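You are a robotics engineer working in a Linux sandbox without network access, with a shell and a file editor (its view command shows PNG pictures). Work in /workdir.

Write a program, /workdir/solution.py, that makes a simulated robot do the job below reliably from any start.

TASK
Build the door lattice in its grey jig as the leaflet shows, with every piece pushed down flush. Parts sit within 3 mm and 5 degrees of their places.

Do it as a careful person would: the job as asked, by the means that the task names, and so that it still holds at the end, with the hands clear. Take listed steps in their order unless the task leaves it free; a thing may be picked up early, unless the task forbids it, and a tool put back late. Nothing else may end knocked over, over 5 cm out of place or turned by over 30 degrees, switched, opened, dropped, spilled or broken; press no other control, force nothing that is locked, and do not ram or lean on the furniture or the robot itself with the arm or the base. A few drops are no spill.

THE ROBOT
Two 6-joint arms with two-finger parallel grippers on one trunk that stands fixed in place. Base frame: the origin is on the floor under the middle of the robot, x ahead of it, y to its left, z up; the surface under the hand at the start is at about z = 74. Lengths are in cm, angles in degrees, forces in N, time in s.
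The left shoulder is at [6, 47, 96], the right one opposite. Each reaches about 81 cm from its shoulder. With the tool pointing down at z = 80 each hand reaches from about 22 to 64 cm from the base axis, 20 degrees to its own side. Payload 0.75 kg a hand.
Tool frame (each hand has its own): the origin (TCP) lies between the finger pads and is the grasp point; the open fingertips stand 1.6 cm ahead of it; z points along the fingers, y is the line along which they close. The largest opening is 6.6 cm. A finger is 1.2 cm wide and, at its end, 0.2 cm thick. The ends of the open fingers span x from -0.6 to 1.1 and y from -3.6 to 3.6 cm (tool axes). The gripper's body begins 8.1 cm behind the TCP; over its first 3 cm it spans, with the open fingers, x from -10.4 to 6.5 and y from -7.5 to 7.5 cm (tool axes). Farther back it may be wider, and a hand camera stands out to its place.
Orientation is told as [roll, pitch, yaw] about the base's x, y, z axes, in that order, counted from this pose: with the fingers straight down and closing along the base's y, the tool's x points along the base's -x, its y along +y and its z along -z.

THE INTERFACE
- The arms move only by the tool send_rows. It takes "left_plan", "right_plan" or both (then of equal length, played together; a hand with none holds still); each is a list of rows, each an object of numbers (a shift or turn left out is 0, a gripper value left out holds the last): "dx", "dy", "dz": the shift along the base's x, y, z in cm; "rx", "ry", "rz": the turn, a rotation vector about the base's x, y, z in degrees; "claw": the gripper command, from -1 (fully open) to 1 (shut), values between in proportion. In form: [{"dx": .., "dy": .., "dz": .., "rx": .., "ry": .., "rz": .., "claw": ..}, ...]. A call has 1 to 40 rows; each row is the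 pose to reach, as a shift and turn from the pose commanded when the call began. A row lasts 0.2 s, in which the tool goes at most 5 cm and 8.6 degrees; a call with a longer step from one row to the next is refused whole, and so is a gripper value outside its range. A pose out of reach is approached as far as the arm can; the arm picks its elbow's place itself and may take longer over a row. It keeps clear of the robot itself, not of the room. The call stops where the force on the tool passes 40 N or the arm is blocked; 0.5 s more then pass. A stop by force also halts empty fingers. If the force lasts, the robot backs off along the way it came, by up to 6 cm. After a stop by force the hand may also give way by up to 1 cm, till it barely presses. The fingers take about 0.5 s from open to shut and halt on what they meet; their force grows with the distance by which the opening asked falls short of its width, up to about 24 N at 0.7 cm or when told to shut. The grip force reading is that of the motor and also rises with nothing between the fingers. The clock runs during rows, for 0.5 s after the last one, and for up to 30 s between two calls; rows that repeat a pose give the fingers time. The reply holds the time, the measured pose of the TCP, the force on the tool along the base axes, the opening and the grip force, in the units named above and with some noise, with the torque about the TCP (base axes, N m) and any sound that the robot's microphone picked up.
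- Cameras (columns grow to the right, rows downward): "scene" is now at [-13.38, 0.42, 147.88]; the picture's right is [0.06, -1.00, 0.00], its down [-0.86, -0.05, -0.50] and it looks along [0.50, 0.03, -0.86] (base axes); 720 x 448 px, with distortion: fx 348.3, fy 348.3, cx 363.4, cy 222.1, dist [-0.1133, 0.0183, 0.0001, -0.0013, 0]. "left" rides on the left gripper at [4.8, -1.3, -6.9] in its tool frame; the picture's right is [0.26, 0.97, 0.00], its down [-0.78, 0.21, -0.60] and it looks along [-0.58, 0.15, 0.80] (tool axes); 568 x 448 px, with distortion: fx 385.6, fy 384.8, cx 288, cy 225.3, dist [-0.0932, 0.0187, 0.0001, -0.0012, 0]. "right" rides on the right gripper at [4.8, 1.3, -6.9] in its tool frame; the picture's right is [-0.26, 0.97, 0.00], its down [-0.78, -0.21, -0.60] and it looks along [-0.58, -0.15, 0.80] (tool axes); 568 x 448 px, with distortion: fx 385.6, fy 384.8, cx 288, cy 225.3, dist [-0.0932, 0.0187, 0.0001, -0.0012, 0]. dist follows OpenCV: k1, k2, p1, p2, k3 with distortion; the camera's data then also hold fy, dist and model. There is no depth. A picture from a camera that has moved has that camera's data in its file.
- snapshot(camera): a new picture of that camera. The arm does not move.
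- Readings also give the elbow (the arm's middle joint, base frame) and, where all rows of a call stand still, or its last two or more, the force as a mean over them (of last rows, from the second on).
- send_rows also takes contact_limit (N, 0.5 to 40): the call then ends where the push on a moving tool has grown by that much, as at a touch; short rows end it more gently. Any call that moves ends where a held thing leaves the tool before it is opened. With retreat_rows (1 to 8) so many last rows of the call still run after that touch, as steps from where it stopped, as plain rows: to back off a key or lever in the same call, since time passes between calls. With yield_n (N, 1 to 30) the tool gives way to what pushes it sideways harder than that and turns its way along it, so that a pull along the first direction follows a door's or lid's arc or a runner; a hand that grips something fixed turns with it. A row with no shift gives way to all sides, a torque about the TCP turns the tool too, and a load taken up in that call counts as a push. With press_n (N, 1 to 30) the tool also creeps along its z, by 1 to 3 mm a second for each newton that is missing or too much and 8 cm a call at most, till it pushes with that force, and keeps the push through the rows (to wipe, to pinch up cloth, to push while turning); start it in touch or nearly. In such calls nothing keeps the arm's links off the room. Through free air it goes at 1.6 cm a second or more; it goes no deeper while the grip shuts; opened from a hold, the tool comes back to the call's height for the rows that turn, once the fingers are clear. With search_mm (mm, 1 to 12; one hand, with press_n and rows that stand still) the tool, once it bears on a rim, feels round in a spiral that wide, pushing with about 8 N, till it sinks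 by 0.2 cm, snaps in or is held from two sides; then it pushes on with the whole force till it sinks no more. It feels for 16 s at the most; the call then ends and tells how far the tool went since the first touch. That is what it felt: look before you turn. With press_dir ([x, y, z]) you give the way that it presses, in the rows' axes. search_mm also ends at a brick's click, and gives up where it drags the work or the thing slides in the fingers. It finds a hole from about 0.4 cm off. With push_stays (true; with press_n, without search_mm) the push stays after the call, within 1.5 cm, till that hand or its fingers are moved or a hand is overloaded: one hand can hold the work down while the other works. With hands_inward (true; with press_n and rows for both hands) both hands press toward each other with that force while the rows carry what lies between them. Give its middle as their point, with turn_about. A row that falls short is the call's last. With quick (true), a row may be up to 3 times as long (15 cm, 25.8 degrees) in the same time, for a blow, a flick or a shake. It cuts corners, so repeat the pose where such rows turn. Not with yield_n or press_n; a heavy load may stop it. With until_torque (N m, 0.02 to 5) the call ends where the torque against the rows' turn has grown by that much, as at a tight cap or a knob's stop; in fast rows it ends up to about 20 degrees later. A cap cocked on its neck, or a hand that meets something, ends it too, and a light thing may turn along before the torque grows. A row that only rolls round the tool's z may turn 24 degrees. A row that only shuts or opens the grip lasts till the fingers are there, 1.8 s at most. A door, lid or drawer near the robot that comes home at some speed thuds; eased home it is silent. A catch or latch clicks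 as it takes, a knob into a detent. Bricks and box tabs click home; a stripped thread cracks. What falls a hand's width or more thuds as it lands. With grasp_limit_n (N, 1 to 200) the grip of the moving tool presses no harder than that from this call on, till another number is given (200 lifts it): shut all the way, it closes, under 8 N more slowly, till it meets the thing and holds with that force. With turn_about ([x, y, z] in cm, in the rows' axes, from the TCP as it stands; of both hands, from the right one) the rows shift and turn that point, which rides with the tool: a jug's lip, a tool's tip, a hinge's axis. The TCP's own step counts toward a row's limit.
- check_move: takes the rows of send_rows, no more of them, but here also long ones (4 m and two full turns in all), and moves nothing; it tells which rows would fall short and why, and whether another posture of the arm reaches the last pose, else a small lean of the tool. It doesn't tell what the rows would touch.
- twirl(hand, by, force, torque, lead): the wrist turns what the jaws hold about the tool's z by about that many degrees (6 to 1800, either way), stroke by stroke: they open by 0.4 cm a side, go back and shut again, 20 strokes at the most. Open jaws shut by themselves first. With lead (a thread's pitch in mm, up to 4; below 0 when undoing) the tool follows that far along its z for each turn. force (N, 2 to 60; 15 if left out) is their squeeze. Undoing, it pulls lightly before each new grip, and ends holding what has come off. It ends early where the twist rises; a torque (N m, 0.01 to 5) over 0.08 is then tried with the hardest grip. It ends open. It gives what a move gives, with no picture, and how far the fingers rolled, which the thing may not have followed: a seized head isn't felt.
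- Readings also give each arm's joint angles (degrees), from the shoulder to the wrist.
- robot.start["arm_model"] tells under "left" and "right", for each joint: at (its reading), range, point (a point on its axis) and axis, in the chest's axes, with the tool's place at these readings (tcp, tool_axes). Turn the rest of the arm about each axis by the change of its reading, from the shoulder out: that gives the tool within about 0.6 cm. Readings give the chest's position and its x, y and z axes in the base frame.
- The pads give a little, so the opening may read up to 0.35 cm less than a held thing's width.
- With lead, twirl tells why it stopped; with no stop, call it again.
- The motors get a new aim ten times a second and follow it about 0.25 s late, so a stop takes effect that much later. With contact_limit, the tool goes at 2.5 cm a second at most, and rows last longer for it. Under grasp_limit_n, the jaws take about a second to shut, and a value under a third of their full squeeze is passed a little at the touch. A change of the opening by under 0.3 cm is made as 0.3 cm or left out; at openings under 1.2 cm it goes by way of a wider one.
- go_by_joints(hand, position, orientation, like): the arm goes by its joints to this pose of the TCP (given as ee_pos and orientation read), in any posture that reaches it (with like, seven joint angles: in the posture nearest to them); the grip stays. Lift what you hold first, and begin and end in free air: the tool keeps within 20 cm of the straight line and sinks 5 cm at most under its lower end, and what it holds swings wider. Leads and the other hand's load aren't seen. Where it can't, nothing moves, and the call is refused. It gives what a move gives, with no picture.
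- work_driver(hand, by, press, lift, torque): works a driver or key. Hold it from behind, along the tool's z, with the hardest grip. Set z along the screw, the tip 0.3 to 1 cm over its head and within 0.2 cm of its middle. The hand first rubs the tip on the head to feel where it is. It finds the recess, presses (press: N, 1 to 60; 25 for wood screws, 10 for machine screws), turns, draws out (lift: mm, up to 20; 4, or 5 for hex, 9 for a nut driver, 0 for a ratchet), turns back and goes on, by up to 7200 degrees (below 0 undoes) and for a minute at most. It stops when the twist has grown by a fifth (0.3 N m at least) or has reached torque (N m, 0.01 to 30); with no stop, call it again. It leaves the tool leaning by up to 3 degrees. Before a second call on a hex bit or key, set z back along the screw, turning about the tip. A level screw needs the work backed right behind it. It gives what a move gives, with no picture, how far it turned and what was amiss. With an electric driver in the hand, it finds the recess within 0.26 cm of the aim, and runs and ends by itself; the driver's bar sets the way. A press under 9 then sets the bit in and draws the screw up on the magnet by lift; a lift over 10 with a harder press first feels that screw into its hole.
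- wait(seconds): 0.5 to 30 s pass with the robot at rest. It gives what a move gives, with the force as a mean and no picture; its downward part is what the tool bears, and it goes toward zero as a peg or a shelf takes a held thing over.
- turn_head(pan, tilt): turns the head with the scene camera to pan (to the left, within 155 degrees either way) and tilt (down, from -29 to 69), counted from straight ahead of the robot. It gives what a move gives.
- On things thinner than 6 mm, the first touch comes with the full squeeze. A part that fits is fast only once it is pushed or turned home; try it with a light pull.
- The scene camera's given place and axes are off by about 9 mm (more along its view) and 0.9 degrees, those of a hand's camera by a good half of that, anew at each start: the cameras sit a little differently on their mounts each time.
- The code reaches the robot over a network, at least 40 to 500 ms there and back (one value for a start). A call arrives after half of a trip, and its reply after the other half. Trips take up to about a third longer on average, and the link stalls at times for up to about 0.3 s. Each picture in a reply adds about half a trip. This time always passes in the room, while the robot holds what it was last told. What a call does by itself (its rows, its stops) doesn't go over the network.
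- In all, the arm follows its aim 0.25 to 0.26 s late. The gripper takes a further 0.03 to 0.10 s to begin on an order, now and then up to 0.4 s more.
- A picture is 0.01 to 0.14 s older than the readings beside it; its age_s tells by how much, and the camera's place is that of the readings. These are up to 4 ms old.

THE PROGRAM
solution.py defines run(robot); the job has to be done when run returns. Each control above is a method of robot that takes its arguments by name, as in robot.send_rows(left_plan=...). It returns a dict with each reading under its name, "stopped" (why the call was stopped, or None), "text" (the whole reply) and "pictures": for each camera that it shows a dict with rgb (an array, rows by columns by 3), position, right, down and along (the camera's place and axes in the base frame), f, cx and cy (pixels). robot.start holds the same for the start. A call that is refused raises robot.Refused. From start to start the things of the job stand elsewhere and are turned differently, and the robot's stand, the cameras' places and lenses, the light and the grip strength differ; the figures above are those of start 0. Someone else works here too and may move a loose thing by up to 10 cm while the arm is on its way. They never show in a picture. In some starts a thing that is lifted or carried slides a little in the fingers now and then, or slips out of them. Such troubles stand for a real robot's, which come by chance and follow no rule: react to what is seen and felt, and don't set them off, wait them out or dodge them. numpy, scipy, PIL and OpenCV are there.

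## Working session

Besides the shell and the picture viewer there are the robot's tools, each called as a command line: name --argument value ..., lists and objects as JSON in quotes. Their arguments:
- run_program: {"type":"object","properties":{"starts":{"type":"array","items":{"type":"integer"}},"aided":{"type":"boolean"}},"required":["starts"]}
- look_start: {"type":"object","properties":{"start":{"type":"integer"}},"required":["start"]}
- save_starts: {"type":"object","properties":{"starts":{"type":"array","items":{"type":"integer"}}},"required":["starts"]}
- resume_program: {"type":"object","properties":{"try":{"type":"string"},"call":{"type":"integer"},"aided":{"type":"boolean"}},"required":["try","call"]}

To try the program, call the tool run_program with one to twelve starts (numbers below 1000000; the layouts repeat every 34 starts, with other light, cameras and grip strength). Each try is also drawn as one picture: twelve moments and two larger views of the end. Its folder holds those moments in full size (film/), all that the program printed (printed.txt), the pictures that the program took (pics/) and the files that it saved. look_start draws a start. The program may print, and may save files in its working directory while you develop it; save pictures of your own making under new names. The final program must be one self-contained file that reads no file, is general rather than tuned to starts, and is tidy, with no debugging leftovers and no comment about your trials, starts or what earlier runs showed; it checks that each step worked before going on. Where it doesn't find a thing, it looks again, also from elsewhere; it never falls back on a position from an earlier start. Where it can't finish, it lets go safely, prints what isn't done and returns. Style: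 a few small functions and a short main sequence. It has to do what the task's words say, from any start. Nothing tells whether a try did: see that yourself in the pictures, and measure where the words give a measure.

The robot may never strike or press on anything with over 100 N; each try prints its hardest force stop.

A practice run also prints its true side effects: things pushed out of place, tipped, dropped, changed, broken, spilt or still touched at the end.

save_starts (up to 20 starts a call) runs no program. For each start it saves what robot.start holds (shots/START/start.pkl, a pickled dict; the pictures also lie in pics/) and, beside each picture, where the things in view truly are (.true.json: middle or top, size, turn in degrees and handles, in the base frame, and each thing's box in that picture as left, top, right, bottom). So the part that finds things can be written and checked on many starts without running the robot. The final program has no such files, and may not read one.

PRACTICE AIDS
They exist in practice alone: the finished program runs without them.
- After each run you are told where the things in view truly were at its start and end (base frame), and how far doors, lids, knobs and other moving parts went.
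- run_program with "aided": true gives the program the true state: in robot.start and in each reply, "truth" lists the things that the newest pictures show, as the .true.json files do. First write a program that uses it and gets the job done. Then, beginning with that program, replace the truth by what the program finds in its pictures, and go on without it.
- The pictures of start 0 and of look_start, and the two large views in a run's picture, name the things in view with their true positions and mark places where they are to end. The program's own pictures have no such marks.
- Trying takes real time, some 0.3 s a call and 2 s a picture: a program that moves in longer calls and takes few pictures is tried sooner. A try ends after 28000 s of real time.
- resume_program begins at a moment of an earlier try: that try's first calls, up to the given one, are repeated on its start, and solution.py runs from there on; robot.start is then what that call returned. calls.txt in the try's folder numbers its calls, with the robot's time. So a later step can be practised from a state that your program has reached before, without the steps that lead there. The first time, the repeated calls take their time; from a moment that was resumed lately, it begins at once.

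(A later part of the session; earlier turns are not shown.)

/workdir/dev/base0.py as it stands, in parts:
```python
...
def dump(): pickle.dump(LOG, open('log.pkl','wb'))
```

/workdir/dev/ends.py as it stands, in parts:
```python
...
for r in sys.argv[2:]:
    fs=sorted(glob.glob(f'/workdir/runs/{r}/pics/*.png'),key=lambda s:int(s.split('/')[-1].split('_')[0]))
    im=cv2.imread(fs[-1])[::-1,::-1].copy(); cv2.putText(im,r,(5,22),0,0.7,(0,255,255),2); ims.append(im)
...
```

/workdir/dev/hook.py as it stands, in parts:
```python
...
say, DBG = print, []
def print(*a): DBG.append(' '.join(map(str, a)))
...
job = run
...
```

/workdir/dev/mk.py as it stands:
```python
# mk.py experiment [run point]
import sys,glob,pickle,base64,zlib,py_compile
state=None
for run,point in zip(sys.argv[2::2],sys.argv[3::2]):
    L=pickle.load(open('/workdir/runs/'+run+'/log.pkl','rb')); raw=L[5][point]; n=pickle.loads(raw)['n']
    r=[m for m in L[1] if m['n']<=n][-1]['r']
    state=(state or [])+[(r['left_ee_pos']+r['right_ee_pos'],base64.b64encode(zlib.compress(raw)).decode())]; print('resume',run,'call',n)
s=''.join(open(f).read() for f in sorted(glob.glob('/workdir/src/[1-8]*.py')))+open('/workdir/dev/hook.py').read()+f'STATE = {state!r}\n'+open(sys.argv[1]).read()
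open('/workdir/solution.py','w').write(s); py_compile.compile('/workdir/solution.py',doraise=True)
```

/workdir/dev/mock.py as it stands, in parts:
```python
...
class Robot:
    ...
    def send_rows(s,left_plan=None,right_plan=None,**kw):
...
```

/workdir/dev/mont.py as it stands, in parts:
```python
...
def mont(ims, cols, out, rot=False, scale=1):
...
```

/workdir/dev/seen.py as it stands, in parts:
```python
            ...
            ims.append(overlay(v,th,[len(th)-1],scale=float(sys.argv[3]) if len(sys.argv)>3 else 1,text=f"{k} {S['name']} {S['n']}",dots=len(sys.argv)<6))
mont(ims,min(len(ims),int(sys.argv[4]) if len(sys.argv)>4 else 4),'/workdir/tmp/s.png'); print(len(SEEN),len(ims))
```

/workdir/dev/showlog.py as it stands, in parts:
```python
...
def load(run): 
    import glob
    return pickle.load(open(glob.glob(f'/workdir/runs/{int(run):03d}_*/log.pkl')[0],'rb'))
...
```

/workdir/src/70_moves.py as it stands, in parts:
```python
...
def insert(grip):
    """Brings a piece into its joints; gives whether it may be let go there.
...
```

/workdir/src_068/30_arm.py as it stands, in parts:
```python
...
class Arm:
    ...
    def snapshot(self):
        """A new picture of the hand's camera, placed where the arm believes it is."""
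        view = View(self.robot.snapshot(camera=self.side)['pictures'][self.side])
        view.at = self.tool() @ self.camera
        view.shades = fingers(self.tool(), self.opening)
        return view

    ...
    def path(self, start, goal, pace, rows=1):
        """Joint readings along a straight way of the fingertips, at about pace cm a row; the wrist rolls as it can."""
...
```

View /workdir/runs/069_start22/film.png

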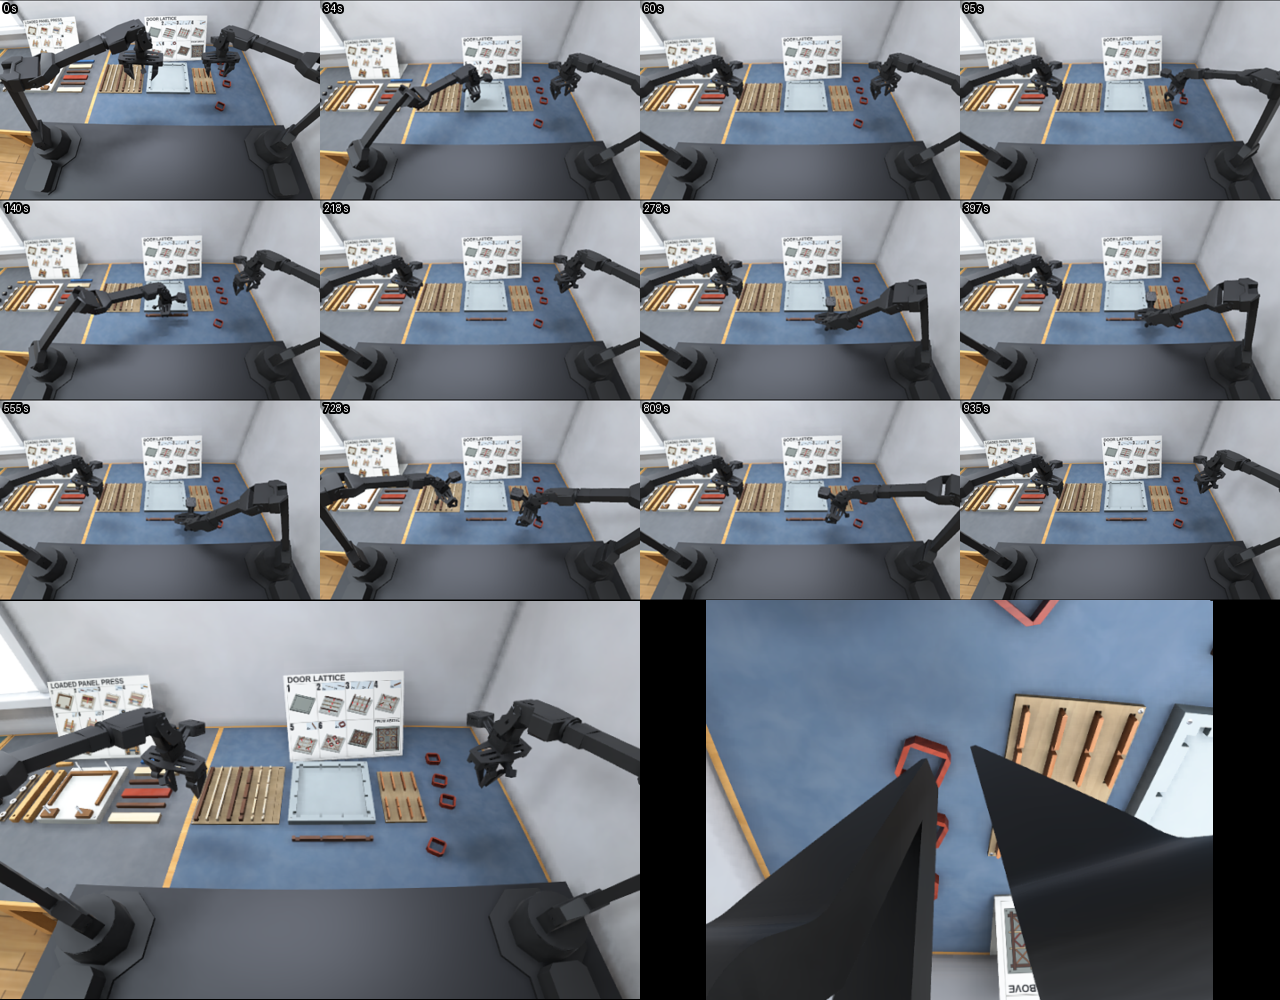

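```bash
cd /workdir; cat > dev/e30.py <<'E'
ATTEMPTS = 2
def main(robot):
    job(robot)
    say('\n'.join(l[:260] for l in DBG if not l.startswith(('      #', '    look', '  cal')))[-5000:])
E
python3 dev/mk.py dev/e30.py
cat > dev/pp.py <<'E'
# pp.py cols run:i,j,k ... : pictures by index
import sys,glob,cv2
sys.path.insert(0,'/workdir/dev')
from mont import mont
ims=[]
for a in sys.argv[2:]:
    r,ix=a.split(':'); fs=sorted(glob.glob(f'/workdir/runs/{r}/pics/*.png'),key=lambda s:int(s.split('/')[-1].split('_')[0]))
    for i in eval(ix):
        im=cv2.imread(fs[i])[::-1,::-1].copy(); cv2.putText(im,f'{r[4:]} {i} '+fs[i].split('/')[-1],(5,22),0,0.7,(0,255,255),2); ims.append(im)
mont(ims,int(sys.argv[1]),'/workdir/tmp/s.png')
E
for r in 068_start21 069_start29 069_start33; do grep snapshot runs/$r/calls.txt | awk '{printf "%d:%s ",NR-1,$1} NR>27{exit}'; echo; done; ls runs/068_start21/pics | head -3;  ls runs/069_start24/pics/*.png | wc -l; grep -c snapshot runs/069_start24/calls.txt;  awk 'NR>=480&&NR<=800{printf "%s:%.1f%s ",$1,$2-p,($4=="snapshot"?"S":"")} {p=$2}' runs/069_start24/calls.txt
```

```text
0:4 1:7 2:9 3:11 4:13 5:15 6:17 7:19 8:21 9:23 10:36 11:38 12:40 13:42 14:44 15:46 16:48 17:50 18:52 19:65 20:74 21:76 22:85 23:96 24:98 25:100 26:102 27:106 
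0:4 1:7 2:9 3:11 4:13 5:15 6:17 7:19 8:21 9:23 10:36 11:38 12:40 13:42 14:44 15:46 16:48 17:50 18:52 19:65 20:74 21:76 22:86 23:97 24:99 25:101 26:103 27:107 
0:4 1:7 2:9 3:11 4:13 5:15 6:17 7:19 8:21 9:23 10:36 11:38 12:40 13:42 14:44 15:46 16:48 17:50 18:52 19:65 20:74 21:76 22:84 23:95 24:97 25:99 26:101 27:105 
000_left.json
000_left.png
000_right.json
260
257
480:5.0 481:1.5 482:2.1 483:2.1 484:2.3 485:3.3 486:1.7 487:4.8 488:1.4 489:2.2 490:2.3 491:3.3 492:1.8 493:4.9 494:2.3 495:3.3 496:1.8 497:5.1 498:2.1 499:3.3 500:3.2 501:2.5 502:1.1 503:0.1S 504:3.3 505:1.6 506:2.1 507:1.9 508:2.1 509:1.1 510:3.1 511:1.1 512:0.2S 513:1.3 514:0.2S 515:2.2 516:1.1 517:1.3 518:2.1 519:1.1 520:2.7 521:1.3 522:1.2 523:0.1S 524:1.3 525:0.2S 526:5.2 527:3.4 528:3.5 529:1.6 530:1.8 531:1.5 532:1.5 533:1.5 534:1.5 535:2.1 536:2.5 537:3.4 538:1.1 539:0.2S 540:1.3 541:0.2S 542:4.7 543:2.7 544:4.1 545:1.5 546:1.5 547:1.5 548:1.5 549:1.5 550:2.1 551:2.7 552:3.3 553:1.1 554:0.1S 555:1.4 556:0.1S 557:4.6 558:2.9 559:4.1 560:2.4 561:1.6 562:1.9 563:1.7 564:1.5 565:1.5 566:1.5 567:1.5 568:2.3 569:2.4 570:3.3 571:1.1 572:0.2S 573:1.3 574:0.2S 575:4.6 576:3.3 577:4.1 578:1.7 579:1.5 580:1.5 581:1.5 582:1.5 583:2.3 584:2.5 585:3.3 586:1.1 587:0.2S 588:1.3 589:0.2S 590:4.9 591:3.5 592:3.7 593:1.9 594:1.9 595:1.5 596:1.5 597:1.5 598:1.5 599:1.6 600:1.5 601:2.1 602:2.5 603:3.3 604:1.1 605:0.1S 606:1.3 607:0.2S 608:4.6 609:2.8 610:4.4 611:1.8 612:2.1 613:1.5 614:1.5 615:1.5 616:1.6 617:2.1 618:2.7 619:3.3 620:1.1 621:0.1S 622:1.4 623:0.2S 624:4.8 625:2.9 626:3.9 627:1.7 628:1.6 629:1.5 630:1.5 631:1.5 632:2.3 633:2.2 634:3.3 635:1.1 636:0.2S 637:1.3 638:0.2S 639:4.5 640:3.2 641:4.1 642:1.7 643:1.5 644:1.5 645:1.4 646:1.5 647:2.3 648:2.5 649:3.4 650:1.0 651:0.2S 652:1.3 653:0.1S 654:3.5 655:3.8 656:4.7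 657:2.3 658:2.5 659:1.7 660:1.9 661:3.3 662:1.7 663:4.8 664:2.1 665:2.3 666:3.3 667:1.8 668:4.9 669:2.1 670:3.3 671:1.7 672:5.1 673:1.7 674:2.1 675:2.3 676:3.4 677:3.2 678:2.6 679:1.1 680:0.1S 681:3.3 682:1.9 683:2.1 684:1.9 685:2.1 686:0.9 687:3.3 688:1.1 689:0.2S 690:1.3 691:0.2S 692:2.3 693:1.1 694:1.5 695:2.1 696:1.1 697:2.7 698:1.3 699:1.1 700:0.2S 701:1.3 702:0.2S 703:5.0 704:3.2 705:3.8 706:1.9 707:1.7 708:1.5 709:1.5 710:1.5 711:1.5 712:2.3 713:2.6 714:3.3 715:1.1 716:0.2S 717:1.3 718:0.2S 719:4.6 720:2.7 721:4.3 722:1.7 723:1.5 724:1.5 725:2.1 726:2.7 727:3.3 728:1.2 729:0.1S 730:1.4 731:0.2S 732:4.6 733:2.9 734:4.0 735:1.7 736:1.5 737:1.5 738:1.5 739:1.5 740:2.3 741:2.3 742:3.3 743:1.1 744:0.1S 745:1.3 746:0.2S 747:4.7 748:3.1 749:3.9 750:1.7 751:2.5 752:1.5 753:1.5 754:1.6 755:1.4 756:1.6 757:1.5 758:2.3 759:2.3 760:3.3 761:1.1 762:0.1S 763:1.4 764:0.1S 765:4.7 766:3.2 767:4.2 768:1.8 769:2.1 770:1.8 771:1.5 772:1.5 773:1.5 774:1.5 775:1.5 776:2.3 777:2.5 778:3.4 779:1.1 780:0.1S 781:1.4 782:0.3S 783:4.9 784:3.5 785:3.9 786:2.1 787:2.3 788:1.9 789:1.8 790:1.4 791:1.5 792:1.5 793:1.7 794:2.3 795:2.5 796:3.3 797:1.1 798:0.2S 799:1.3 800:0.2S 
```

run_program --starts '[22]'

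```text
start 22: the program ran to its end; ended at 240 s after 115 calls; force stops 0; side effects: none; picture: runs/070_start22/film.png
truly, at the start (base frame, cm): 
truly, at the end (base frame, cm): 
  end stop left 69.9 69.29628461775795 69.9
  end stop right 68.7 67.88883286587752 67.58883286587752
bar 1 left (0, 0, 0, 180, 10) [-19.    0.   -1.3] 18.8
    measure bar 1 0.99 [-0.01  0.01 -0.01  0.08  0.   -0.02] [-0.51 17.51 -1.01  0.08  0.   -0.02]
      settle [ 0.18 -0.12  0.25]
      settle [-0.14 -0.03 -0.1 ]
      gripped 1.13 [ 0.22  0.07  0.15 -0.26  0.52  0.11]
POINT bar 1 held 68
    sight bar 1 0.62 [-0.09 -0.02  0.03 -0.36  0.04 -0.02] [-19.17  -0.02   2.9    0.    -0.3   90.12]
      settle [-0.1   0.02 -0.02]
      go up=-0.15 -> [-0.17 -0.07  0.11 -0.06  0.32 -0.15] 0.11
bar 1 right (0, 11.3, 0.4, 90, 38) [10.2  0.  -0.1] 14.6
    measure bar 1 0.99 [-0.17 -0.12 -0.01  0.09  0.01  0.01] [-18.88  -0.17  -1.31   0.07   0.08  90.01]
      settle [0.05 0.01 0.17]
      gripped 0.86 [ 0.09 -0.01  0.06 -0.03  0.05 -0.19]
POINT bar 1 held+ 87
    sight bar 1 0.75 [-0.41 -0.07  0.33 -0.14 -1.59 -0.54] [ 10.54  -0.31   2.5    0.52  -1.58 -89.39]
      settle [ 0.07 -0.01  0.19]
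      settle [-0.22 -0.13 -0.36]
      settle [0.15 0.04 0.06]
      settle [-0.17 -0.11 -0.59]
      go up=1.4 swing=[ 0.   0.7 -0.7  0.4  0. ] tilt=[-0.9 -1.  -1.2 -1.4 -1.4] -> [ 0.25  0.06  0.6  -0.09 -3.42 -0.41] 1.27
      go along=-0.35 up=1.3 tilt=-1.3 -> [-0.02  0.25  0.56  0.01 -3.34 -0.47] 1.21
      go up=0.3 tilt=-0.3 aside=[ 0.   0.6 -0.6  0. ] swing=[ 0.  -0.6  0.6  0. ] -> [ 0.01  0.43  0.16  0.11 -0.57 -0.67] 0.27
      go up=0.3 tilt=-0.3 aside=[ 0.   0.6 -0.6  0. ] swing=[ 0.  -0.6  0.6  0. ] -> [ 0.    0.36  0.09 -0.12 -0.63 -0.43] 0.21
    measure bar 1 0.98 [ 0.05  0.05 -0.03  1.08  0.08  0.01] [10.15  0.05 -0.13  0.78  0.91 90.  ]
Stopped: bar 1 does not go in.
Not flush in the jig: bar 2, bar 3, bar 4, bar 5, bar 6, bar 7, bar 8, strip 1, strip 2, strip 3, strip 4, strip 5, strip 6, strip 7, strip 8, ring 1, ring 2, ring 3, ring 4.
```

```bash
cd /workdir; cat > solution.py <<'E'
def run(robot):
    print(robot.start['text'][:1800])
    r = robot.check_move(right_plan=[dict(dx=0.1)]); print(r['text'][:600])
    r = robot.send_rows(right_plan=[dict(dz=0)] * 3); print(r['text'][:1800])
    robot.snapshot(camera='scene'); robot.snapshot(camera='right')
E
python3 dev/pp.py 4 '068_start21:[25,27,29,31]' '069_start29:[25,27,29,31]' '069_start33:[25,27,29,31]'
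python3 - <<'E'
import pickle,numpy as np
P=pickle.load(open('/workdir/runs/070_start22/log.pkl','rb'))[5]; S=pickle.loads(P['bar 1 held+']); pickle.dump(S,open('/workdir/tmp/fb_070_start22.pkl','wb')); print(S['arms'][1]['jig'].round(2), S['arms'][1]['model'].round(2))
E
```

```text
[[ 1.   -0.    0.   58.79]
 [ 0.    1.    0.   -2.64]
 [ 0.    0.    1.   76.1 ]
 [ 0.    0.    0.    1.  ]] [ 0.58 -0.29  0.55 -1.53  2.62 -0.43  0.    0.07  0.33 -0.62  3.59  0.41
 -0.14 -0.09 -0.11 -0.02  0.01  0.02 -0.07 -0.11 -0.01]
```

View /workdir/tmp/s.png

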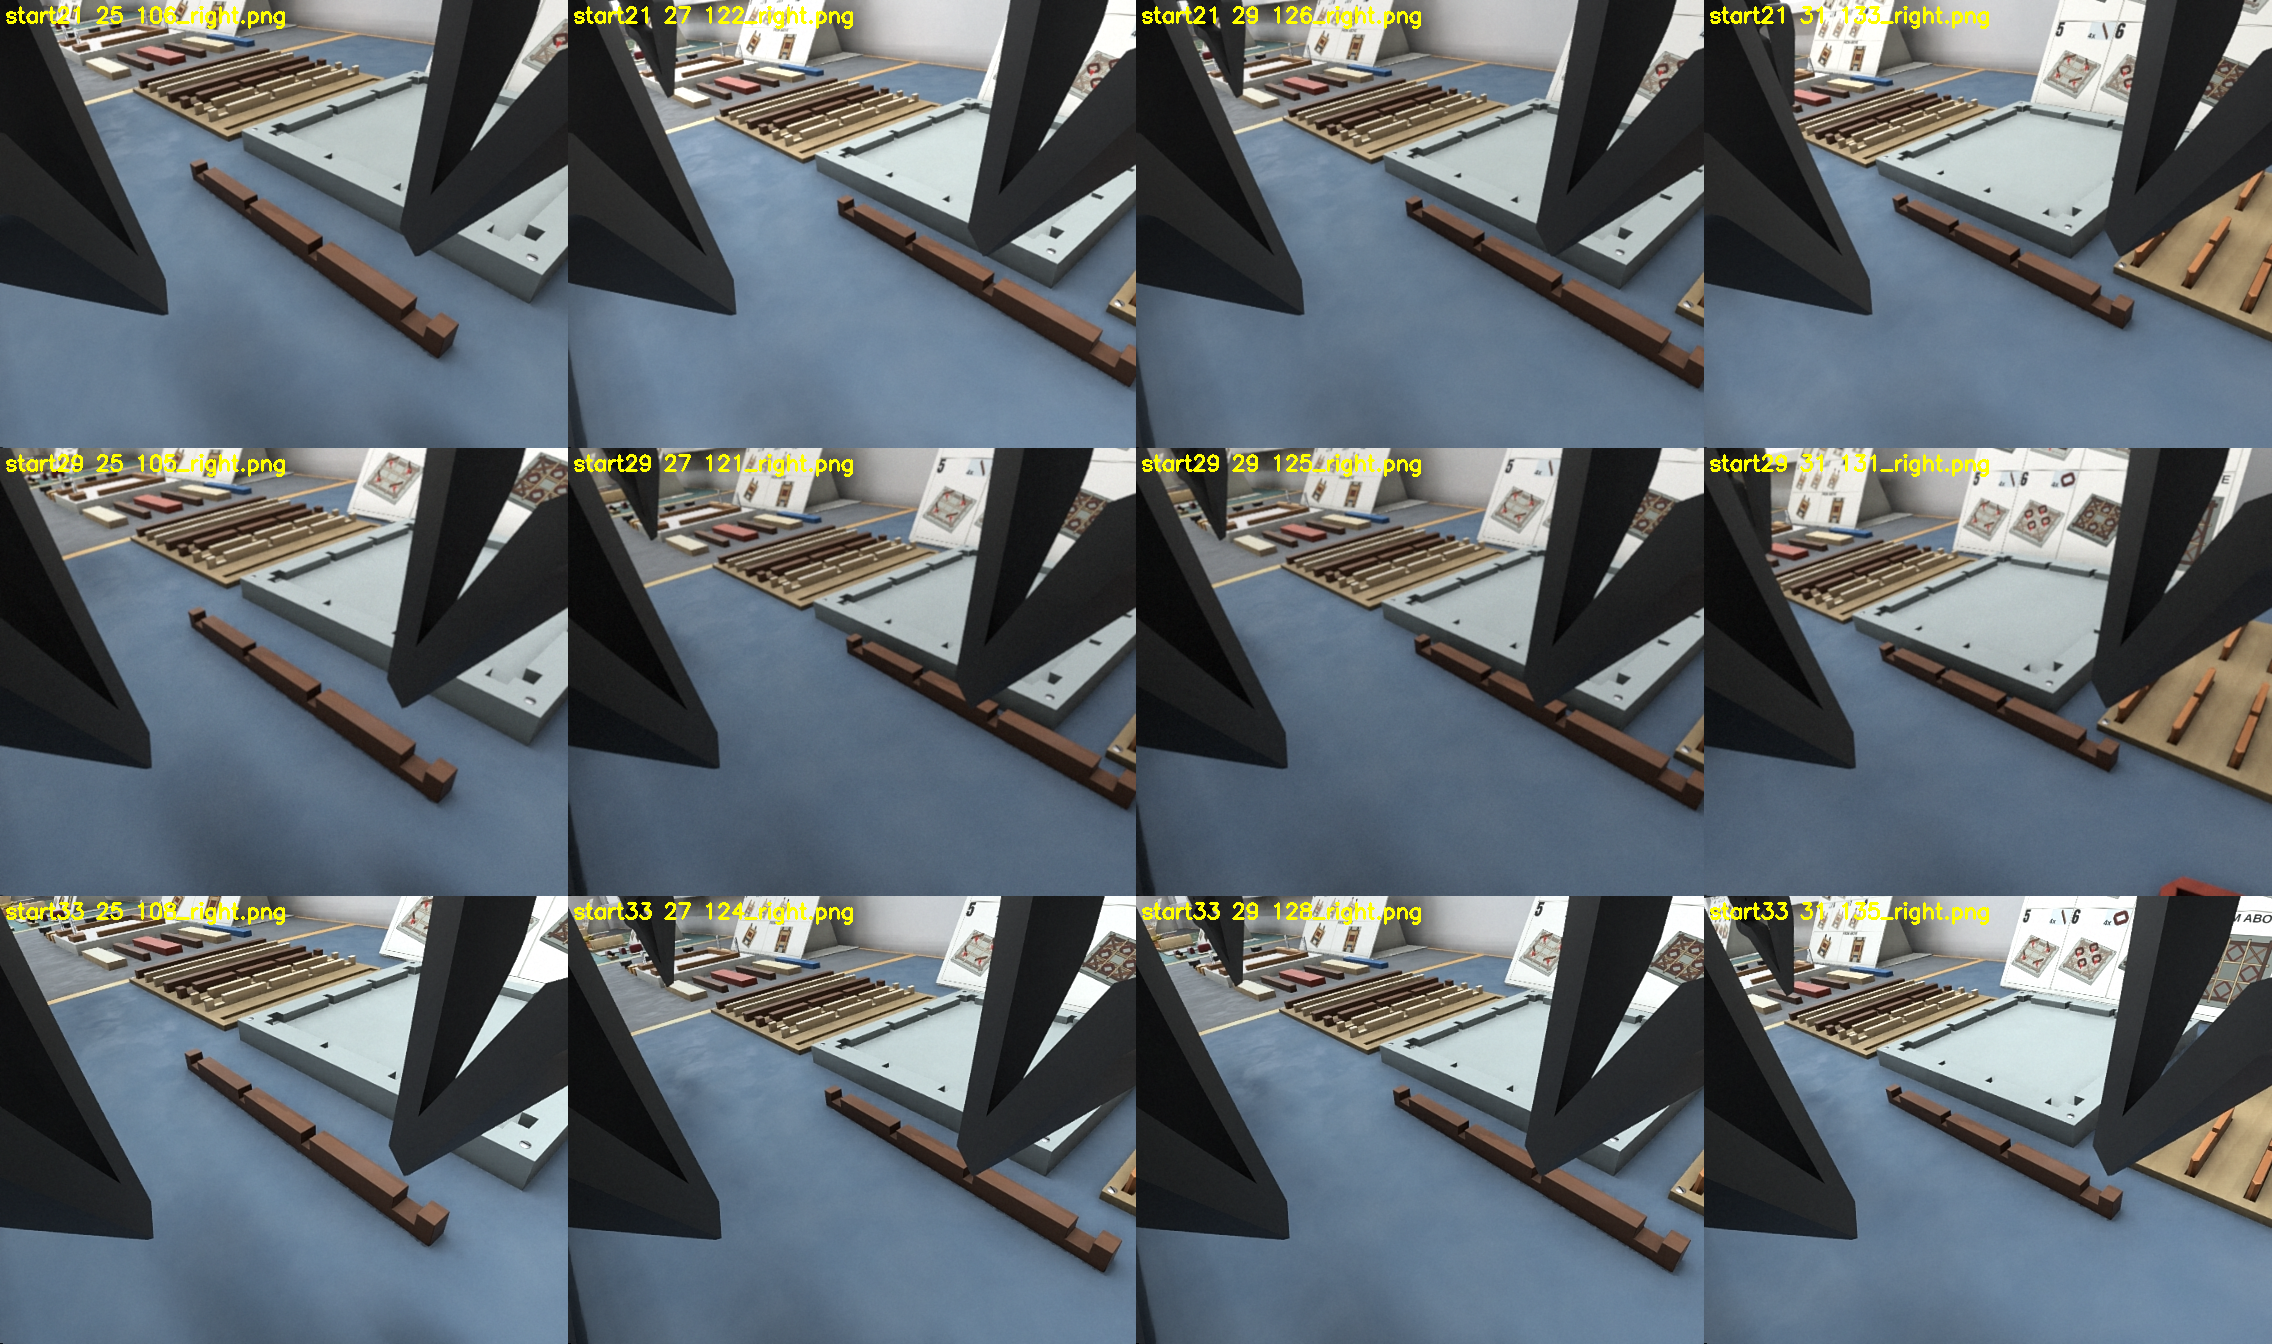

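resume_program --try "069_start22" --call 88

```text
start 22: the program ran to its end; ended at 179 s after 4 calls; force stops 0; side effects: none; picture: runs/071_start22/film.png
truly, at the start (base frame, cm): 
truly, at the end (base frame, cm): 
clock: 176.2
left_ee_pos: [36.37, 32.49, 96.52]
left_orientation: [-1.9, 0.3, -18.0]
left_wrist_force: [3.5, -2.4, -0.6]
left_torque: [-0.02, -0.07, -0.07]
left_grip_width: 1.72
left_finger_force: 0.0
left_joint angles: [24.4, -1.3, 0.0, 110.0, 2.0, 71.4, 5.8]
left_elbow: [10.81, 44.79, 126.09]
right_ee_pos: [36.2, -13.26, 82.26]
right_orientation: [4.2, -38.6, -3.4]
right_wrist_force: [0.2, -0.8, 2.4]
right_torque: [-0.11, 0.04, -0.01]
right_grip_width: 1.72
right_finger_force: 0.1
right_joint angles: [61.8, 25.0, 0.0, 114.7, -64.4, 36.3, 116.3]
right_elbow: [14.48, -31.09, 120.71]
right joints allow a turn about the tool's z of: [60.0, -290.0]
chest position: [-0.01, -0.01, 96.0]
chest axes: [[1.0, 0.0, 0.0], [0.0, 1.0, 0.0], [0.0, 0.0, 1.0]]
head pan, tilt: [-0.1, 48.0]
every row is in reach
clock: 177.9
left_ee_pos: [36.36, 32.5, 96.52]
left_orientation: [-1.9, 0.3, -18.0]
left_wrist_force: [3.1, -1.2, -1.0]
left_mean force: [3.3, -1.63, -0.64]
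left_torque: [-0.01, -0.05, -0.05]
left_grip_width: 1.72
left_finger_force: 0.1
left_joint angles: [24.4, -1.3, 0.0, 110.0, 2.0, 71.4, 5.8]
left_elbow: [10.81, 44.79, 126.09]
right_ee_pos: [36.19, -13.25, 82.21]
right_orientation: [4.1, -38.6, -3.3]
right_wrist_force: [-0.4, -1.6, 3.4]
right_mean force: [-0.2, -1.07, 3.46]
right_torque: [-0.09, 0.03, -0.07]
right_grip_width: 1.72
right_finger_force: 0.1
right_joint angles: [61.8, 25.0, 0.0, 114.7, -64.5, 36.3, 116.4]
right_elbow: [14.48, -31.09, 120.71]
right joints allow a turn about the tool's z of: [60.0, -290.0]
chest position: [-0.01, -0.01, 96.0]
chest axes: [[1.0, 0.0, 0.0], [0.0, 1.0, 0.0], [0.0, 0.0, 1.0]]
head pan, tilt: [-0.1, 48.0]
```

```bash
cd /workdir; cp tmp/solution_069.py solution.py; python3 - <<'E'
import json,glob,numpy as np
np.set_printoptions(precision=2,suppress=True)
A,B=[sorted(glob.glob(f'/workdir/runs/{r}/pics/*.json'),key=lambda s:int(s.split('/')[-1].split('_')[0])) for r in ('069_start22','070_start22')]
for a,b in list(zip(A,B))[:27]:
    x,y=json.load(open(a)),json.load(open(b)); print(a[-14:],b[-14:],np.array(x['position']),np.array(y['position']),np.array(x['along']),np.array(y['along']))
for a in A[27:60]:
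    x=json.load(open(a))
    if 'right' in a: print(a[-14:],np.array(x['position']),np.array(x['along']))
E
for r in 069_start22 070_start22; do awk 'NR<=90{printf "%s:%.1f%s ",$1,$2-p,($4=="snapshot"?"S":($4=="send_rows"?"":$4))} {p=$2}' runs/$r/calls.txt; echo; done; grep -E "cal |finger" runs/070_start22/dbg.txt
```

```text
/000_left.json /000_left.json [ 23.     7.06 112.71] [ 23.     7.06 112.71] [ 0.57  0.17 -0.81] [ 0.57  0.17 -0.81]
000_scene.json 000_scene.json [-12.66   0.15 148.62] [-12.66   0.15 148.62] [ 0.58  0.01 -0.81] [ 0.58  0.01 -0.81]
000_right.json 000_right.json [ 30.23 -21.67 107.06] [ 30.23 -21.67 107.06] [ 0.57 -0.16 -0.81] [ 0.57 -0.16 -0.81]
004_scene.json 004_scene.json [-11.97  -0.02 149.53] [-11.96  -0.02 149.54] [ 0.67 -0.   -0.74] [ 0.67 -0.   -0.74]
/008_left.json /008_left.json [45.5   7.58 97.69] [45.38  7.67 97.71] [ 0.67 -0.28 -0.69] [ 0.67 -0.27 -0.69]
/010_left.json /010_left.json [45.49  7.58 97.65] [45.38  7.65 97.72] [ 0.67 -0.28 -0.69] [ 0.67 -0.27 -0.69]
/013_left.json /013_left.json [42.15  2.26 92.59] [42.12  2.32 92.52] [ 0.74 -0.08 -0.67] [ 0.74 -0.08 -0.66]
/015_left.json /015_left.json [51.06  7.91 87.11] [50.99  8.06 87.16] [ 0.83 -0.48 -0.29] [ 0.83 -0.47 -0.3 ]
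/018_left.json /018_left.json [51.67 14.99 88.53] [51.65 14.94 88.61] [ 0.29 -0.87 -0.41] [ 0.3  -0.87 -0.41]
/021_left.json /020_left.json [41.91 -1.99 86.76] [41.89 -1.96 86.76] [ 0.91  0.18 -0.36] [ 0.92  0.18 -0.36]
/023_left.json /023_left.json [44.65  9.05 90.77] [44.64  8.96 90.65] [ 0.34 -0.5  -0.8 ] [ 0.34 -0.5  -0.79]
/026_left.json /026_left.json [37.82 11.46 93.11] [37.94 11.51 93.08] [ 0.57 -0.05 -0.82] [ 0.57 -0.05 -0.82]
/029_left.json /028_left.json [39.13 25.31 92.5 ] [39.17 25.27 92.49] [ 0.62 -0.48 -0.63] [ 0.62 -0.47 -0.62]
046_right.json 045_right.json [ 45.31 -13.08  97.72] [ 45.3  -13.09  97.68] [ 0.67  0.28 -0.69] [ 0.67  0.28 -0.69]
048_right.json 047_right.json [ 45.32 -13.06  97.72] [ 45.31 -13.07  97.69] [ 0.67  0.28 -0.69] [ 0.67  0.28 -0.69]
051_right.json 049_right.json [41.42 -7.66 92.66] [41.36 -7.72 92.67] [ 0.77  0.11 -0.63] [ 0.77  0.11 -0.63]
053_right.json 052_right.json [ 50.62 -13.54  87.33] [ 50.66 -13.55  87.37] [ 0.84  0.48 -0.24] [ 0.84  0.48 -0.24]
056_right.json 055_right.json [ 51.16 -20.83  88.6 ] [ 51.26 -20.79  88.6 ] [ 0.32  0.87 -0.38] [ 0.32  0.87 -0.38]
059_right.json 058_right.json [41.07 -3.31 86.72] [40.98 -3.23 86.71] [ 0.93 -0.13 -0.34] [ 0.93 -0.13 -0.34]
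061_right.json 060_right.json [ 44.11 -14.46  90.58] [ 44.07 -14.55  90.6 ] [ 0.37  0.52 -0.77] [ 0.37  0.52 -0.77]
064_right.json 063_right.json [ 37.2  -16.99  92.76] [ 37.19 -16.98  92.81] [ 0.61  0.08 -0.79] [ 0.61  0.08 -0.79]
067_right.json 065_right.json [ 39.3  -31.    92.29] [ 39.15 -31.02  92.2 ] [ 0.65  0.49 -0.58] [ 0.65  0.49 -0.59]
/082_left.json /079_left.json [38.3  25.82 90.24] [38.55 25.77 89.99] [ 0.68 -0.42 -0.6 ] [ 0.68 -0.42 -0.6 ]
096_right.json 092_right.json [ 21.31 -25.12  98.01] [ 21.28 -25.15  94.56] [ 0.52  0.72 -0.46] [ 0.51  0.7  -0.49]
/098_left.json /094_left.json [35.74  2.91 87.35] [35.88  2.96 86.91] [ 0.15 -0.71 -0.69] [ 0.16 -0.72 -0.68]
110_right.json 104_right.json [ 25.58 -18.65  93.75] [ 26.09 -19.1   90.27] [ 0.5   0.7  -0.52] [ 0.49  0.67 -0.55]
/128_left.json /115_left.json [23.65 18.63 92.34] [44.89 15.08 94.74] [ 0.46 -0.69 -0.55] [ 0.66 -0.53 -0.53]
130_right.json [ 22.75 -22.78  95.89] [ 0.51  0.72 -0.47]
137_right.json [ 32.69 -23.76  98.91] [ 0.68  0.59 -0.43]
141_right.json [ 25.74 -18.91  93.81] [ 0.5   0.7  -0.52]
161_right.json [ 23.05 -22.61  95.45] [ 0.51  0.71 -0.47]
167_right.json [ 32.75 -23.71  98.97] [ 0.68  0.59 -0.43]
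172_right.json [ 25.69 -19.02  94.03] [ 0.5   0.7  -0.52]
190_right.json [ 23.01 -22.85  95.58] [ 0.51  0.72 -0.47]
197_right.json [ 32.49 -23.83  98.76] [ 0.68  0.59 -0.43]
201_right.json [ 25.48 -18.72  93.62] [ 0.5   0.7  -0.52]
219_right.json [ 22.87 -23.02  95.85] [ 0.51  0.71 -0.48]
226_right.json [ 32.39 -23.76  98.87] [ 0.68  0.59 -0.43]
230_right.json [ 25.75 -19.12  93.74] [ 0.5   0.69 -0.52]
248_right.json [ 22.93 -22.95  95.72] [ 0.51  0.72 -0.47]
254_right.json [ 32.66 -23.71  98.98] [ 0.68  0.59 -0.43]
259_right.json [ 25.96 -19.18  93.81] [ 0.5   0.69 -0.52]
276_right.json [ 22.91 -22.93  95.91] [ 0.52  0.71 -0.47]
283_right.json [ 32.52 -23.65  98.82] [ 0.68  0.59 -0.43]
287_right.json [ 25.75 -19.02  93.6 ] [ 0.5   0.7  -0.52]
305_right.json [ 22.71 -22.78  95.57] [ 0.51  0.71 -0.47]
311_right.json [ 32.69 -23.73  98.84] [ 0.68  0.59 -0.43]
1:1.9go_by_joints 2:1.6go_by_joints 3:1.4turn_head 4:0.4S 5:5.2 6:1.5 7:0.3S 8:1.8 9:0.3S 10:2.5 11:0.3S 12:2.8 13:0.4S 14:3.3 15:0.4S 16:4.7 17:0.4S 18:4.4 19:0.3S 20:3.5 21:0.3S 22:2.9 23:0.4S 24:5.4 25:1.0 26:1.1 27:1.4 28:1.1 29:1.0 30:1.1 31:1.2 32:1.1 33:4.5 34:4.0 35:1.5 36:0.3S 37:1.8 38:0.3S 39:2.8 40:0.4S 41:2.9 42:0.3S 43:3.3 44:0.4S 45:4.9 46:0.4S 47:4.4 48:0.3S 49:3.4 50:0.4S 51:2.9 52:0.4S 53:6.0 54:1.0 55:1.1 56:1.2 57:1.3 58:1.2 59:1.0 60:5.2 61:1.8 62:2.3 63:1.2 64:0.4S 65:3.5 66:2.5 67:1.8 68:2.1 69:2.3 70:2.0 71:1.7 72:5.0 73:2.9 74:1.3 75:0.3S 76:1.6 77:0.4S 78:7.8 79:1.8 80:1.9 81:2.1 82:1.6 83:2.4 84:4.4 85:1.9 86:1.3 87:0.3S 88:4.6 89:7.5 90:8.5 
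1:1.8go_by_joints 2:1.6go_by_joints 3:1.5turn_head 4:0.3S 5:5.2 6:1.5 7:0.3S 8:1.8 9:0.3S 10:2.4 11:0.3S 12:2.8 13:0.4S 14:3.2 15:0.3S 16:4.7 17:0.4S 18:4.1 19:0.3S 20:3.3 21:0.3S 22:2.8 23:0.3S 24:5.3 25:1.1 26:1.2 27:1.0 28:1.2 29:1.1 30:1.0 31:1.1 32:1.1 33:4.4 34:4.2 35:1.4 36:0.3S 37:1.8 38:0.3S 39:2.6 40:0.3S 41:2.9 42:0.4S 43:3.1 44:0.3S 45:4.7 46:0.3S 47:4.2 48:0.3S 49:3.3 50:0.3S 51:2.7 52:0.3S 53:5.9 54:1.4 55:1.0 56:1.3 57:1.0 58:1.1 59:1.0 60:4.8 61:2.5 62:1.2 63:0.4S 64:3.4 65:2.3 66:2.0 67:2.3 68:2.0 69:1.7 70:5.1 71:2.8 72:1.4 73:0.3S 74:1.5 75:0.3S 76:7.0 77:2.2 78:1.7 79:2.2 80:4.3 81:1.9 82:1.3 83:0.3S 84:4.5 85:2.2 86:2.5 87:2.0 88:1.7 89:5.0 90:3.1 
  cal left 0.97 [ 0.81  1.42  1.75 -0.92  0.45  2.23] [ 0. -0.  0.  0. -0.  0.]
  cal left 0.89 [ 0.18 -0.07  0.   -0.15 -0.23 -0.2 ] [ 0. -0.  0.  0. -0.  0.]
  cal left 0.94 [-0.02  0.03  0.14  0.31 -0.3  -0.19] [ 0. -0.  0.  0. -0.  0.]
  cal left 0.99 [ 0.14  0.03 -0.14 -0.01 -0.07 -0.08] [ 0. -0.  0.  0. -0.  0.]
  cal left 0.84 [-0.   -0.01 -0.   -0.13  0.21 -0.12] [ 0. -0.  0.  0. -0.  0.]
  cal left 0.96 [ 0.05 -0.14  0.01 -0.07 -0.09  0.05] [ 0. -0.  0.  0. -0.  0.]
  cal left 0.91 [ 0.06 -0.04  0.03  0.05  0.16 -0.03] [ 0. -0.  0.  0. -0.  0.]
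  cal left 0.86 [ 0.02  0.03 -0.01 -0.09 -0.    0.03] [ 0. -0.  0.  0. -0.  0.]
  cal right 0.95 [-1.02  1.86  1.97  2.02 -0.99 -2.49] [ 0. -0.  0.  0. -0.  0.]
  cal right 0.96 [-0.02 -0.23 -0.1  -0.18  0.14 -0.07] [ 0. -0.  0.  0. -0.  0.]
  cal right 0.92 [ 0.06  0.1   0.14 -0.02  0.31  0.28] [ 0. -0.  0.  0. -0.  0.]
  cal right 0.95 [-0.01 -0.08 -0.08 -0.01  0.12 -0.03] [ 0. -0.  0.  0. -0.  0.]
  cal right 0.89 [-0.   -0.04 -0.03 -0.    0.01 -0.11] [ 0. -0.  0.  0. -0.  0.]
  cal right 0.96 [0.02 0.   0.02 0.03 0.01 0.01] [ 0. -0.  0.  0. -0.  0.]
  cal right 0.94 [-0.07  0.   -0.02 -0.08 -0.04  0.06] [ 0. -0.  0.  0. -0.  0.]
  cal right 0.94 [-0.02 -0.07  0.03 -0.04  0.07  0.08] [ 0. -0.  0.  0. -0.  0.]
```

```bash
cd /workdir; sed -n 1,64p src/40_survey.py
```

```text
# ------------------------------------------------------------------------------------ finding the bench

def find_jig(view, things):
    """The jig's pose in the base frame, from a picture of the scene camera; None if it does not show."""
    grid, table = 0.25, 74.0
    xs, ys = np.arange(15, 105, grid), np.arange(-70, 75, grid)
    top = view.from_above(xs, ys, table + 1.5)
    brightness = top.sum(2) + 1
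    wood = np.clip(12 * (top[..., 0] - top[..., 2]) / brightness, -1, 1) * (brightness > 150)
    offsets = np.stack(np.meshgrid(np.arange(-24, 24, grid), np.arange(-36, 50, grid), [0], indexing='ij'), -1)[:, :, 0]
    best = []
    for yaw in np.arange(-15, 15.1, 1.5):
        x, y, _ = np.moveaxis(carry(pose(rz=-yaw), offsets), -1, 0)
        pattern = sum(weight * ((x > x0 - m) & (x < x1 + m) & (y > y0 - m) & (y < y1 + m))
                      for x0, x1, y0, y1 in TRAYS for weight, m in ((2, 0), (-1, 2.5)))
        _, score, _, (column, row) = cv2.minMaxLoc(cv2.matchTemplate(wood, pattern.astype(np.float32), cv2.TM_CCORR))
        best.append((score, xs[row] + 24, ys[column] + 36, yaw))
    _, x, y, yaw = max(best)
    view.at = inv(pose(x, y, table - TABLE, rz=yaw)) @ view.read
    search_camera(view, things, [1, 1, 1.5, 0.3, 0.3, 1], blur=3)
    if fit_camera(view, things, (2,) * 6, (3, 2, 2)) < 0.5:
        return None
    jig, view.at = six(view.read @ inv(view.at)), view.read
    return view.slid(pose(*jig[:3], rz=jig[5]), table - TABLE)


def find_fingers(arm):
    """Finds where the hand's camera sits, from the fingertips in its picture."""
    backdrop = (Shape('jig', [box(-200, 200, -200, 200, 20, 21)]), np.eye(4))
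    for opening in (FULL_OPENING, 5.5, 4.5, 6.0):
        arm.grip(opening)
        view = arm.snapshot()
        view.at, view.shades = arm.given_camera, fingers(np.eye(4), arm.opening, FINGER_ROOT)
        things = fingers(np.eye(4), arm.opening, FINGER_POINT) + [backdrop]
        for spread, blur in ((0.7, 25), (0.25, 6)):
            search_camera(view, things, [spread] * 3 + [0.01] * 3, blur)
        if fit_camera(view, things, [0.5] * 3 + [0.15] * 3, (16, 10, 6, 3, 2, 2)) > 0.74:
            arm.camera = view.at
            return arm.grip(FULL_OPENING)
    raise Trouble(f'the {arm.side} camera does not show its fingers')


SURVEY = [((-8, 8, 14), -35, 10, 0), ((-8, 4, 9), -10, 15, -10), ((2, 6, 7), -40, 38, 0), ((-2, 10, 7), -90, 25, 15),
          ((-6, 2, 6), 0, 35, 0), ((-9, 8, 6), -70, 0, 0), ((-14, 14, 8), -20, 0, 0), ((-12, 24, 9), -50, 15, 0)]


def place_camera(arm, view, things):
    """Finds from the jig where a hand's camera truly is, searching from ever farther off; gives whether it does."""
    believed, spread = view.at, np.array([1.6] * 3 + [3.0] * 3)
    doubt, best = 0.5 ** min(len(arm.sightings), 2), (0.0, believed)
    for offset in np.random.default_rng(0).normal(size=(16, 6)) * np.linspace(0, spread, 16):
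        view.at = believed @ pose(*offset)
        for k in (doubt, 0.4 * doubt, 0):
            view.shades = fingers(view.at @ inv(arm.camera), arm.opening)
            if k:
                search_camera(view, things, k * spread, max(12 * k, 2.5))
        best = max(best, (fit_camera(view, things, (1,) * 3 + (2,) * 3, (5, 3, 2)), view.at), key=lambda fit: fit[0])
        if best[0] > 0.82:
            break
    share, view.at = best
    print('  cal', arm.side, round(share, 2), six(inv(believed) @ view.at), offset)  # DEBUG
    return share > 0.65
```

```bash
cd /workdir; cat > solution.py <<'E'
def run(robot):
    print(robot.start.get('stopped'), '\n'.join(l for l in robot.start['text'].split('\n') if not l.startswith(('left', 'chest', 'head'))))
    r = robot.send_rows(right_plan=[dict(dz=0)] * 3); print('\n'.join(l for l in r['text'].split('\n') if not l.startswith(('left', 'chest', 'head'))))
    r = robot.send_rows(right_plan=[dict(dx=-k, dy=-k, dz=k) for k in (1, 2, 3, 4, 4)]); print('\n'.join(l for l in r['text'].split('\n') if not l.startswith(('left', 'chest', 'head'))))
E
python3 - <<'E'
import pickle
L=pickle.load(open('/workdir/runs/070_start22/log.pkl','rb'))
for m in L[1]:
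    if 51<=m['n']<=61: print(m['n'],m['r']['right_ee_pos'],m['r']['right_wrist_force'])
E
python3 - <<'E'
S=[l.split()[0] for l in open('/workdir/runs/069_start24/calls.txt') if 'snapshot' in l]
print([(i+3,s) for i,s in enumerate(S) if 380<int(s)<760])
E
awk 'NR>=300&&NR<=480{printf "%s:%.1f%s ",$1,$2-p,($4=="snapshot"?"S":"")} {p=$2}' /workdir/runs/069_start24/calls.txt
```

```text
51 [44.6, -26.89, 87.11] [7.0, 3.8, -2.2]
53 [60.19, 7.33, 93.46] [-11.8, -13.0, 0.7]
54 [60.29, 7.17, 91.16] [-13.1, -12.1, 2.6]
55 [60.02, 7.19, 89.63] [-10.4, -10.1, 1.1]
56 [59.95, 7.12, 89.2] [-12.6, -12.3, 2.2]
57 [59.95, 7.21, 89.53] [-3.6, -2.7, 4.5]
58 [60.0, 7.16, 89.5] [-15.5, -15.3, 6.2]
59 [59.85, 7.24, 88.7] [-7.3, -5.7, 5.5]
60 [36.75, -38.28, 95.98] [6.3, 2.9, 0.0]
61 [36.65, -38.31, 95.97] [6.2, 2.6, 0.3]
[(71, '392'), (72, '394'), (73, '407'), (74, '409'), (75, '424'), (76, '426'), (77, '442'), (78, '444'), (79, '460'), (80, '462'), (81, '475'), (82, '477'), (83, '503'), (84, '512'), (85, '514'), (86, '523'), (87, '525'), (88, '539'), (89, '541'), (90, '554'), (91, '556'), (92, '572'), (93, '574'), (94, '587'), (95, '589'), (96, '605'), (97, '607'), (98, '621'), (99, '623'), (100, '636'), (101, '638'), (102, '651'), (103, '653'), (104, '680'), (105, '689'), (106, '691'), (107, '700'), (108, '702'), (109, '716'), (110, '718'), (111, '729'), (112, '731'), (113, '744'), (114, '746')]
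300:2.1 301:2.0 302:1.5 303:4.1 304:3.1 305:1.1 306:0.2S 307:1.2 308:0.2S 309:3.4 310:2.3 311:1.5 312:1.3 313:1.1 314:1.1 315:1.1 316:0.2S 317:1.3 318:0.2S 319:2.1 320:1.1 321:1.3 322:2.1 323:2.7 324:1.3 325:1.1 326:0.2S 327:1.3 328:0.2S 329:4.6 330:2.9 331:3.3 332:1.5 333:2.5 334:1.5 335:1.5 336:1.5 337:1.5 338:1.5 339:1.6 340:1.9 341:2.3 342:3.2 343:1.2 344:0.2S 345:1.3 346:0.2S 347:5.0 348:3.5 349:3.3 350:1.7 351:1.6 352:1.5 353:1.5 354:1.5 355:2.1 356:2.5 357:3.5 358:1.0 359:0.2S 360:1.3 361:0.2S 362:4.6 363:2.8 364:4.0 365:1.4 366:1.9 367:1.7 368:1.6 369:1.5 370:1.5 371:1.5 372:2.1 373:2.7 374:3.3 375:1.1 376:0.2S 377:1.3 378:0.2S 379:4.6 380:2.8 381:3.4 382:1.5 383:1.7 384:1.5 385:1.5 386:1.5 387:1.5 388:2.3 389:2.3 390:3.3 391:1.1 392:0.2S 393:1.3 394:0.2S 395:4.6 396:3.1 397:3.7 398:1.9 399:1.5 400:1.5 401:1.5 402:1.5 403:2.3 404:2.5 405:3.3 406:1.1 407:0.2S 408:1.3 409:0.2S 410:4.9 411:3.5 412:3.7 413:1.8 414:2.1 415:1.9 416:1.6 417:1.4 418:1.5 419:1.5 420:2.1 421:2.6 422:3.3 423:1.1 424:0.2S 425:1.3 426:0.2S 427:4.6 428:2.6 429:4.6 430:1.3 431:2.4 432:1.7 433:1.7 434:1.6 435:1.5 436:1.5 437:1.5 438:2.1 439:2.8 440:3.4 441:1.1 442:0.2S 443:1.3 444:0.2S 445:4.6 446:2.9 447:4.1 448:1.7 449:2.3 450:1.7 451:2.1 452:1.5 453:1.5 454:1.5 455:1.5 456:2.3 457:2.3 458:3.3 459:1.1 460:0.2S 461:1.2 462:0.2S 463:4.6 464:3.2 465:3.7 466:1.6 467:1.6 468:1.5 469:1.5 470:1.5 471:2.1 472:2.5 473:3.3 474:1.1 475:0.2S 476:1.3 477:0.2S 478:3.4 479:3.8 480:5.0 
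```

resume_program --try "069_start22" --call 59

```text
start 22: the program ran to its end; ended at 112 s after 2 calls; force stops 0; side effects: none; picture: runs/072_start22/film.png
truly, at the start (base frame, cm): 
truly, at the end (base frame, cm): 
None clock: 107.8
right_ee_pos: [59.95, 7.23, 89.79]
right_orientation: [0.4, -55.6, 44.9]
right_wrist_force: [-27.4, -26.7, 7.5]
right_torque: [0.06, -0.02, -0.03]
right_grip_width: 6.59
right_finger_force: 0.1
right_joint angles: [45.1, 67.8, 0.0, 23.6, 0.6, 33.1, -0.4]
right_elbow: [27.18, -25.69, 101.81]
right joints allow a turn about the tool's z of: [170.0, -170.0]
clock: 109.7
right_ee_pos: [59.92, 7.26, 89.99]
right_orientation: [0.4, -55.7, 44.9]
right_wrist_force: [3.6, 4.0, -0.5]
right_mean force: [3.71, 3.87, 0.6]
right_torque: [-0.12, 0.02, 0.02]
right_grip_width: 6.59
right_finger_force: 0.0
right_joint angles: [45.1, 67.8, 0.0, 23.4, 0.5, 33.3, -0.4]
right_elbow: [27.18, -25.69, 101.81]
right joints allow a turn about the tool's z of: [170.0, -170.0]
clock: 111.6
right_ee_pos: [55.79, 3.53, 93.07]
right_orientation: [0.6, -54.7, 44.9]
right_wrist_force: [11.0, 12.3, -1.7]
right_torque: [-0.09, 0.11, -0.08]
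right_grip_width: 6.59
right_finger_force: 0.0
right_joint angles: [45.3, 46.0, 0.0, 59.4, 0.9, 19.9, -0.6]
right_elbow: [24.12, -28.68, 112.6]
right joints allow a turn about the tool's z of: [170.0, -170.0]
```

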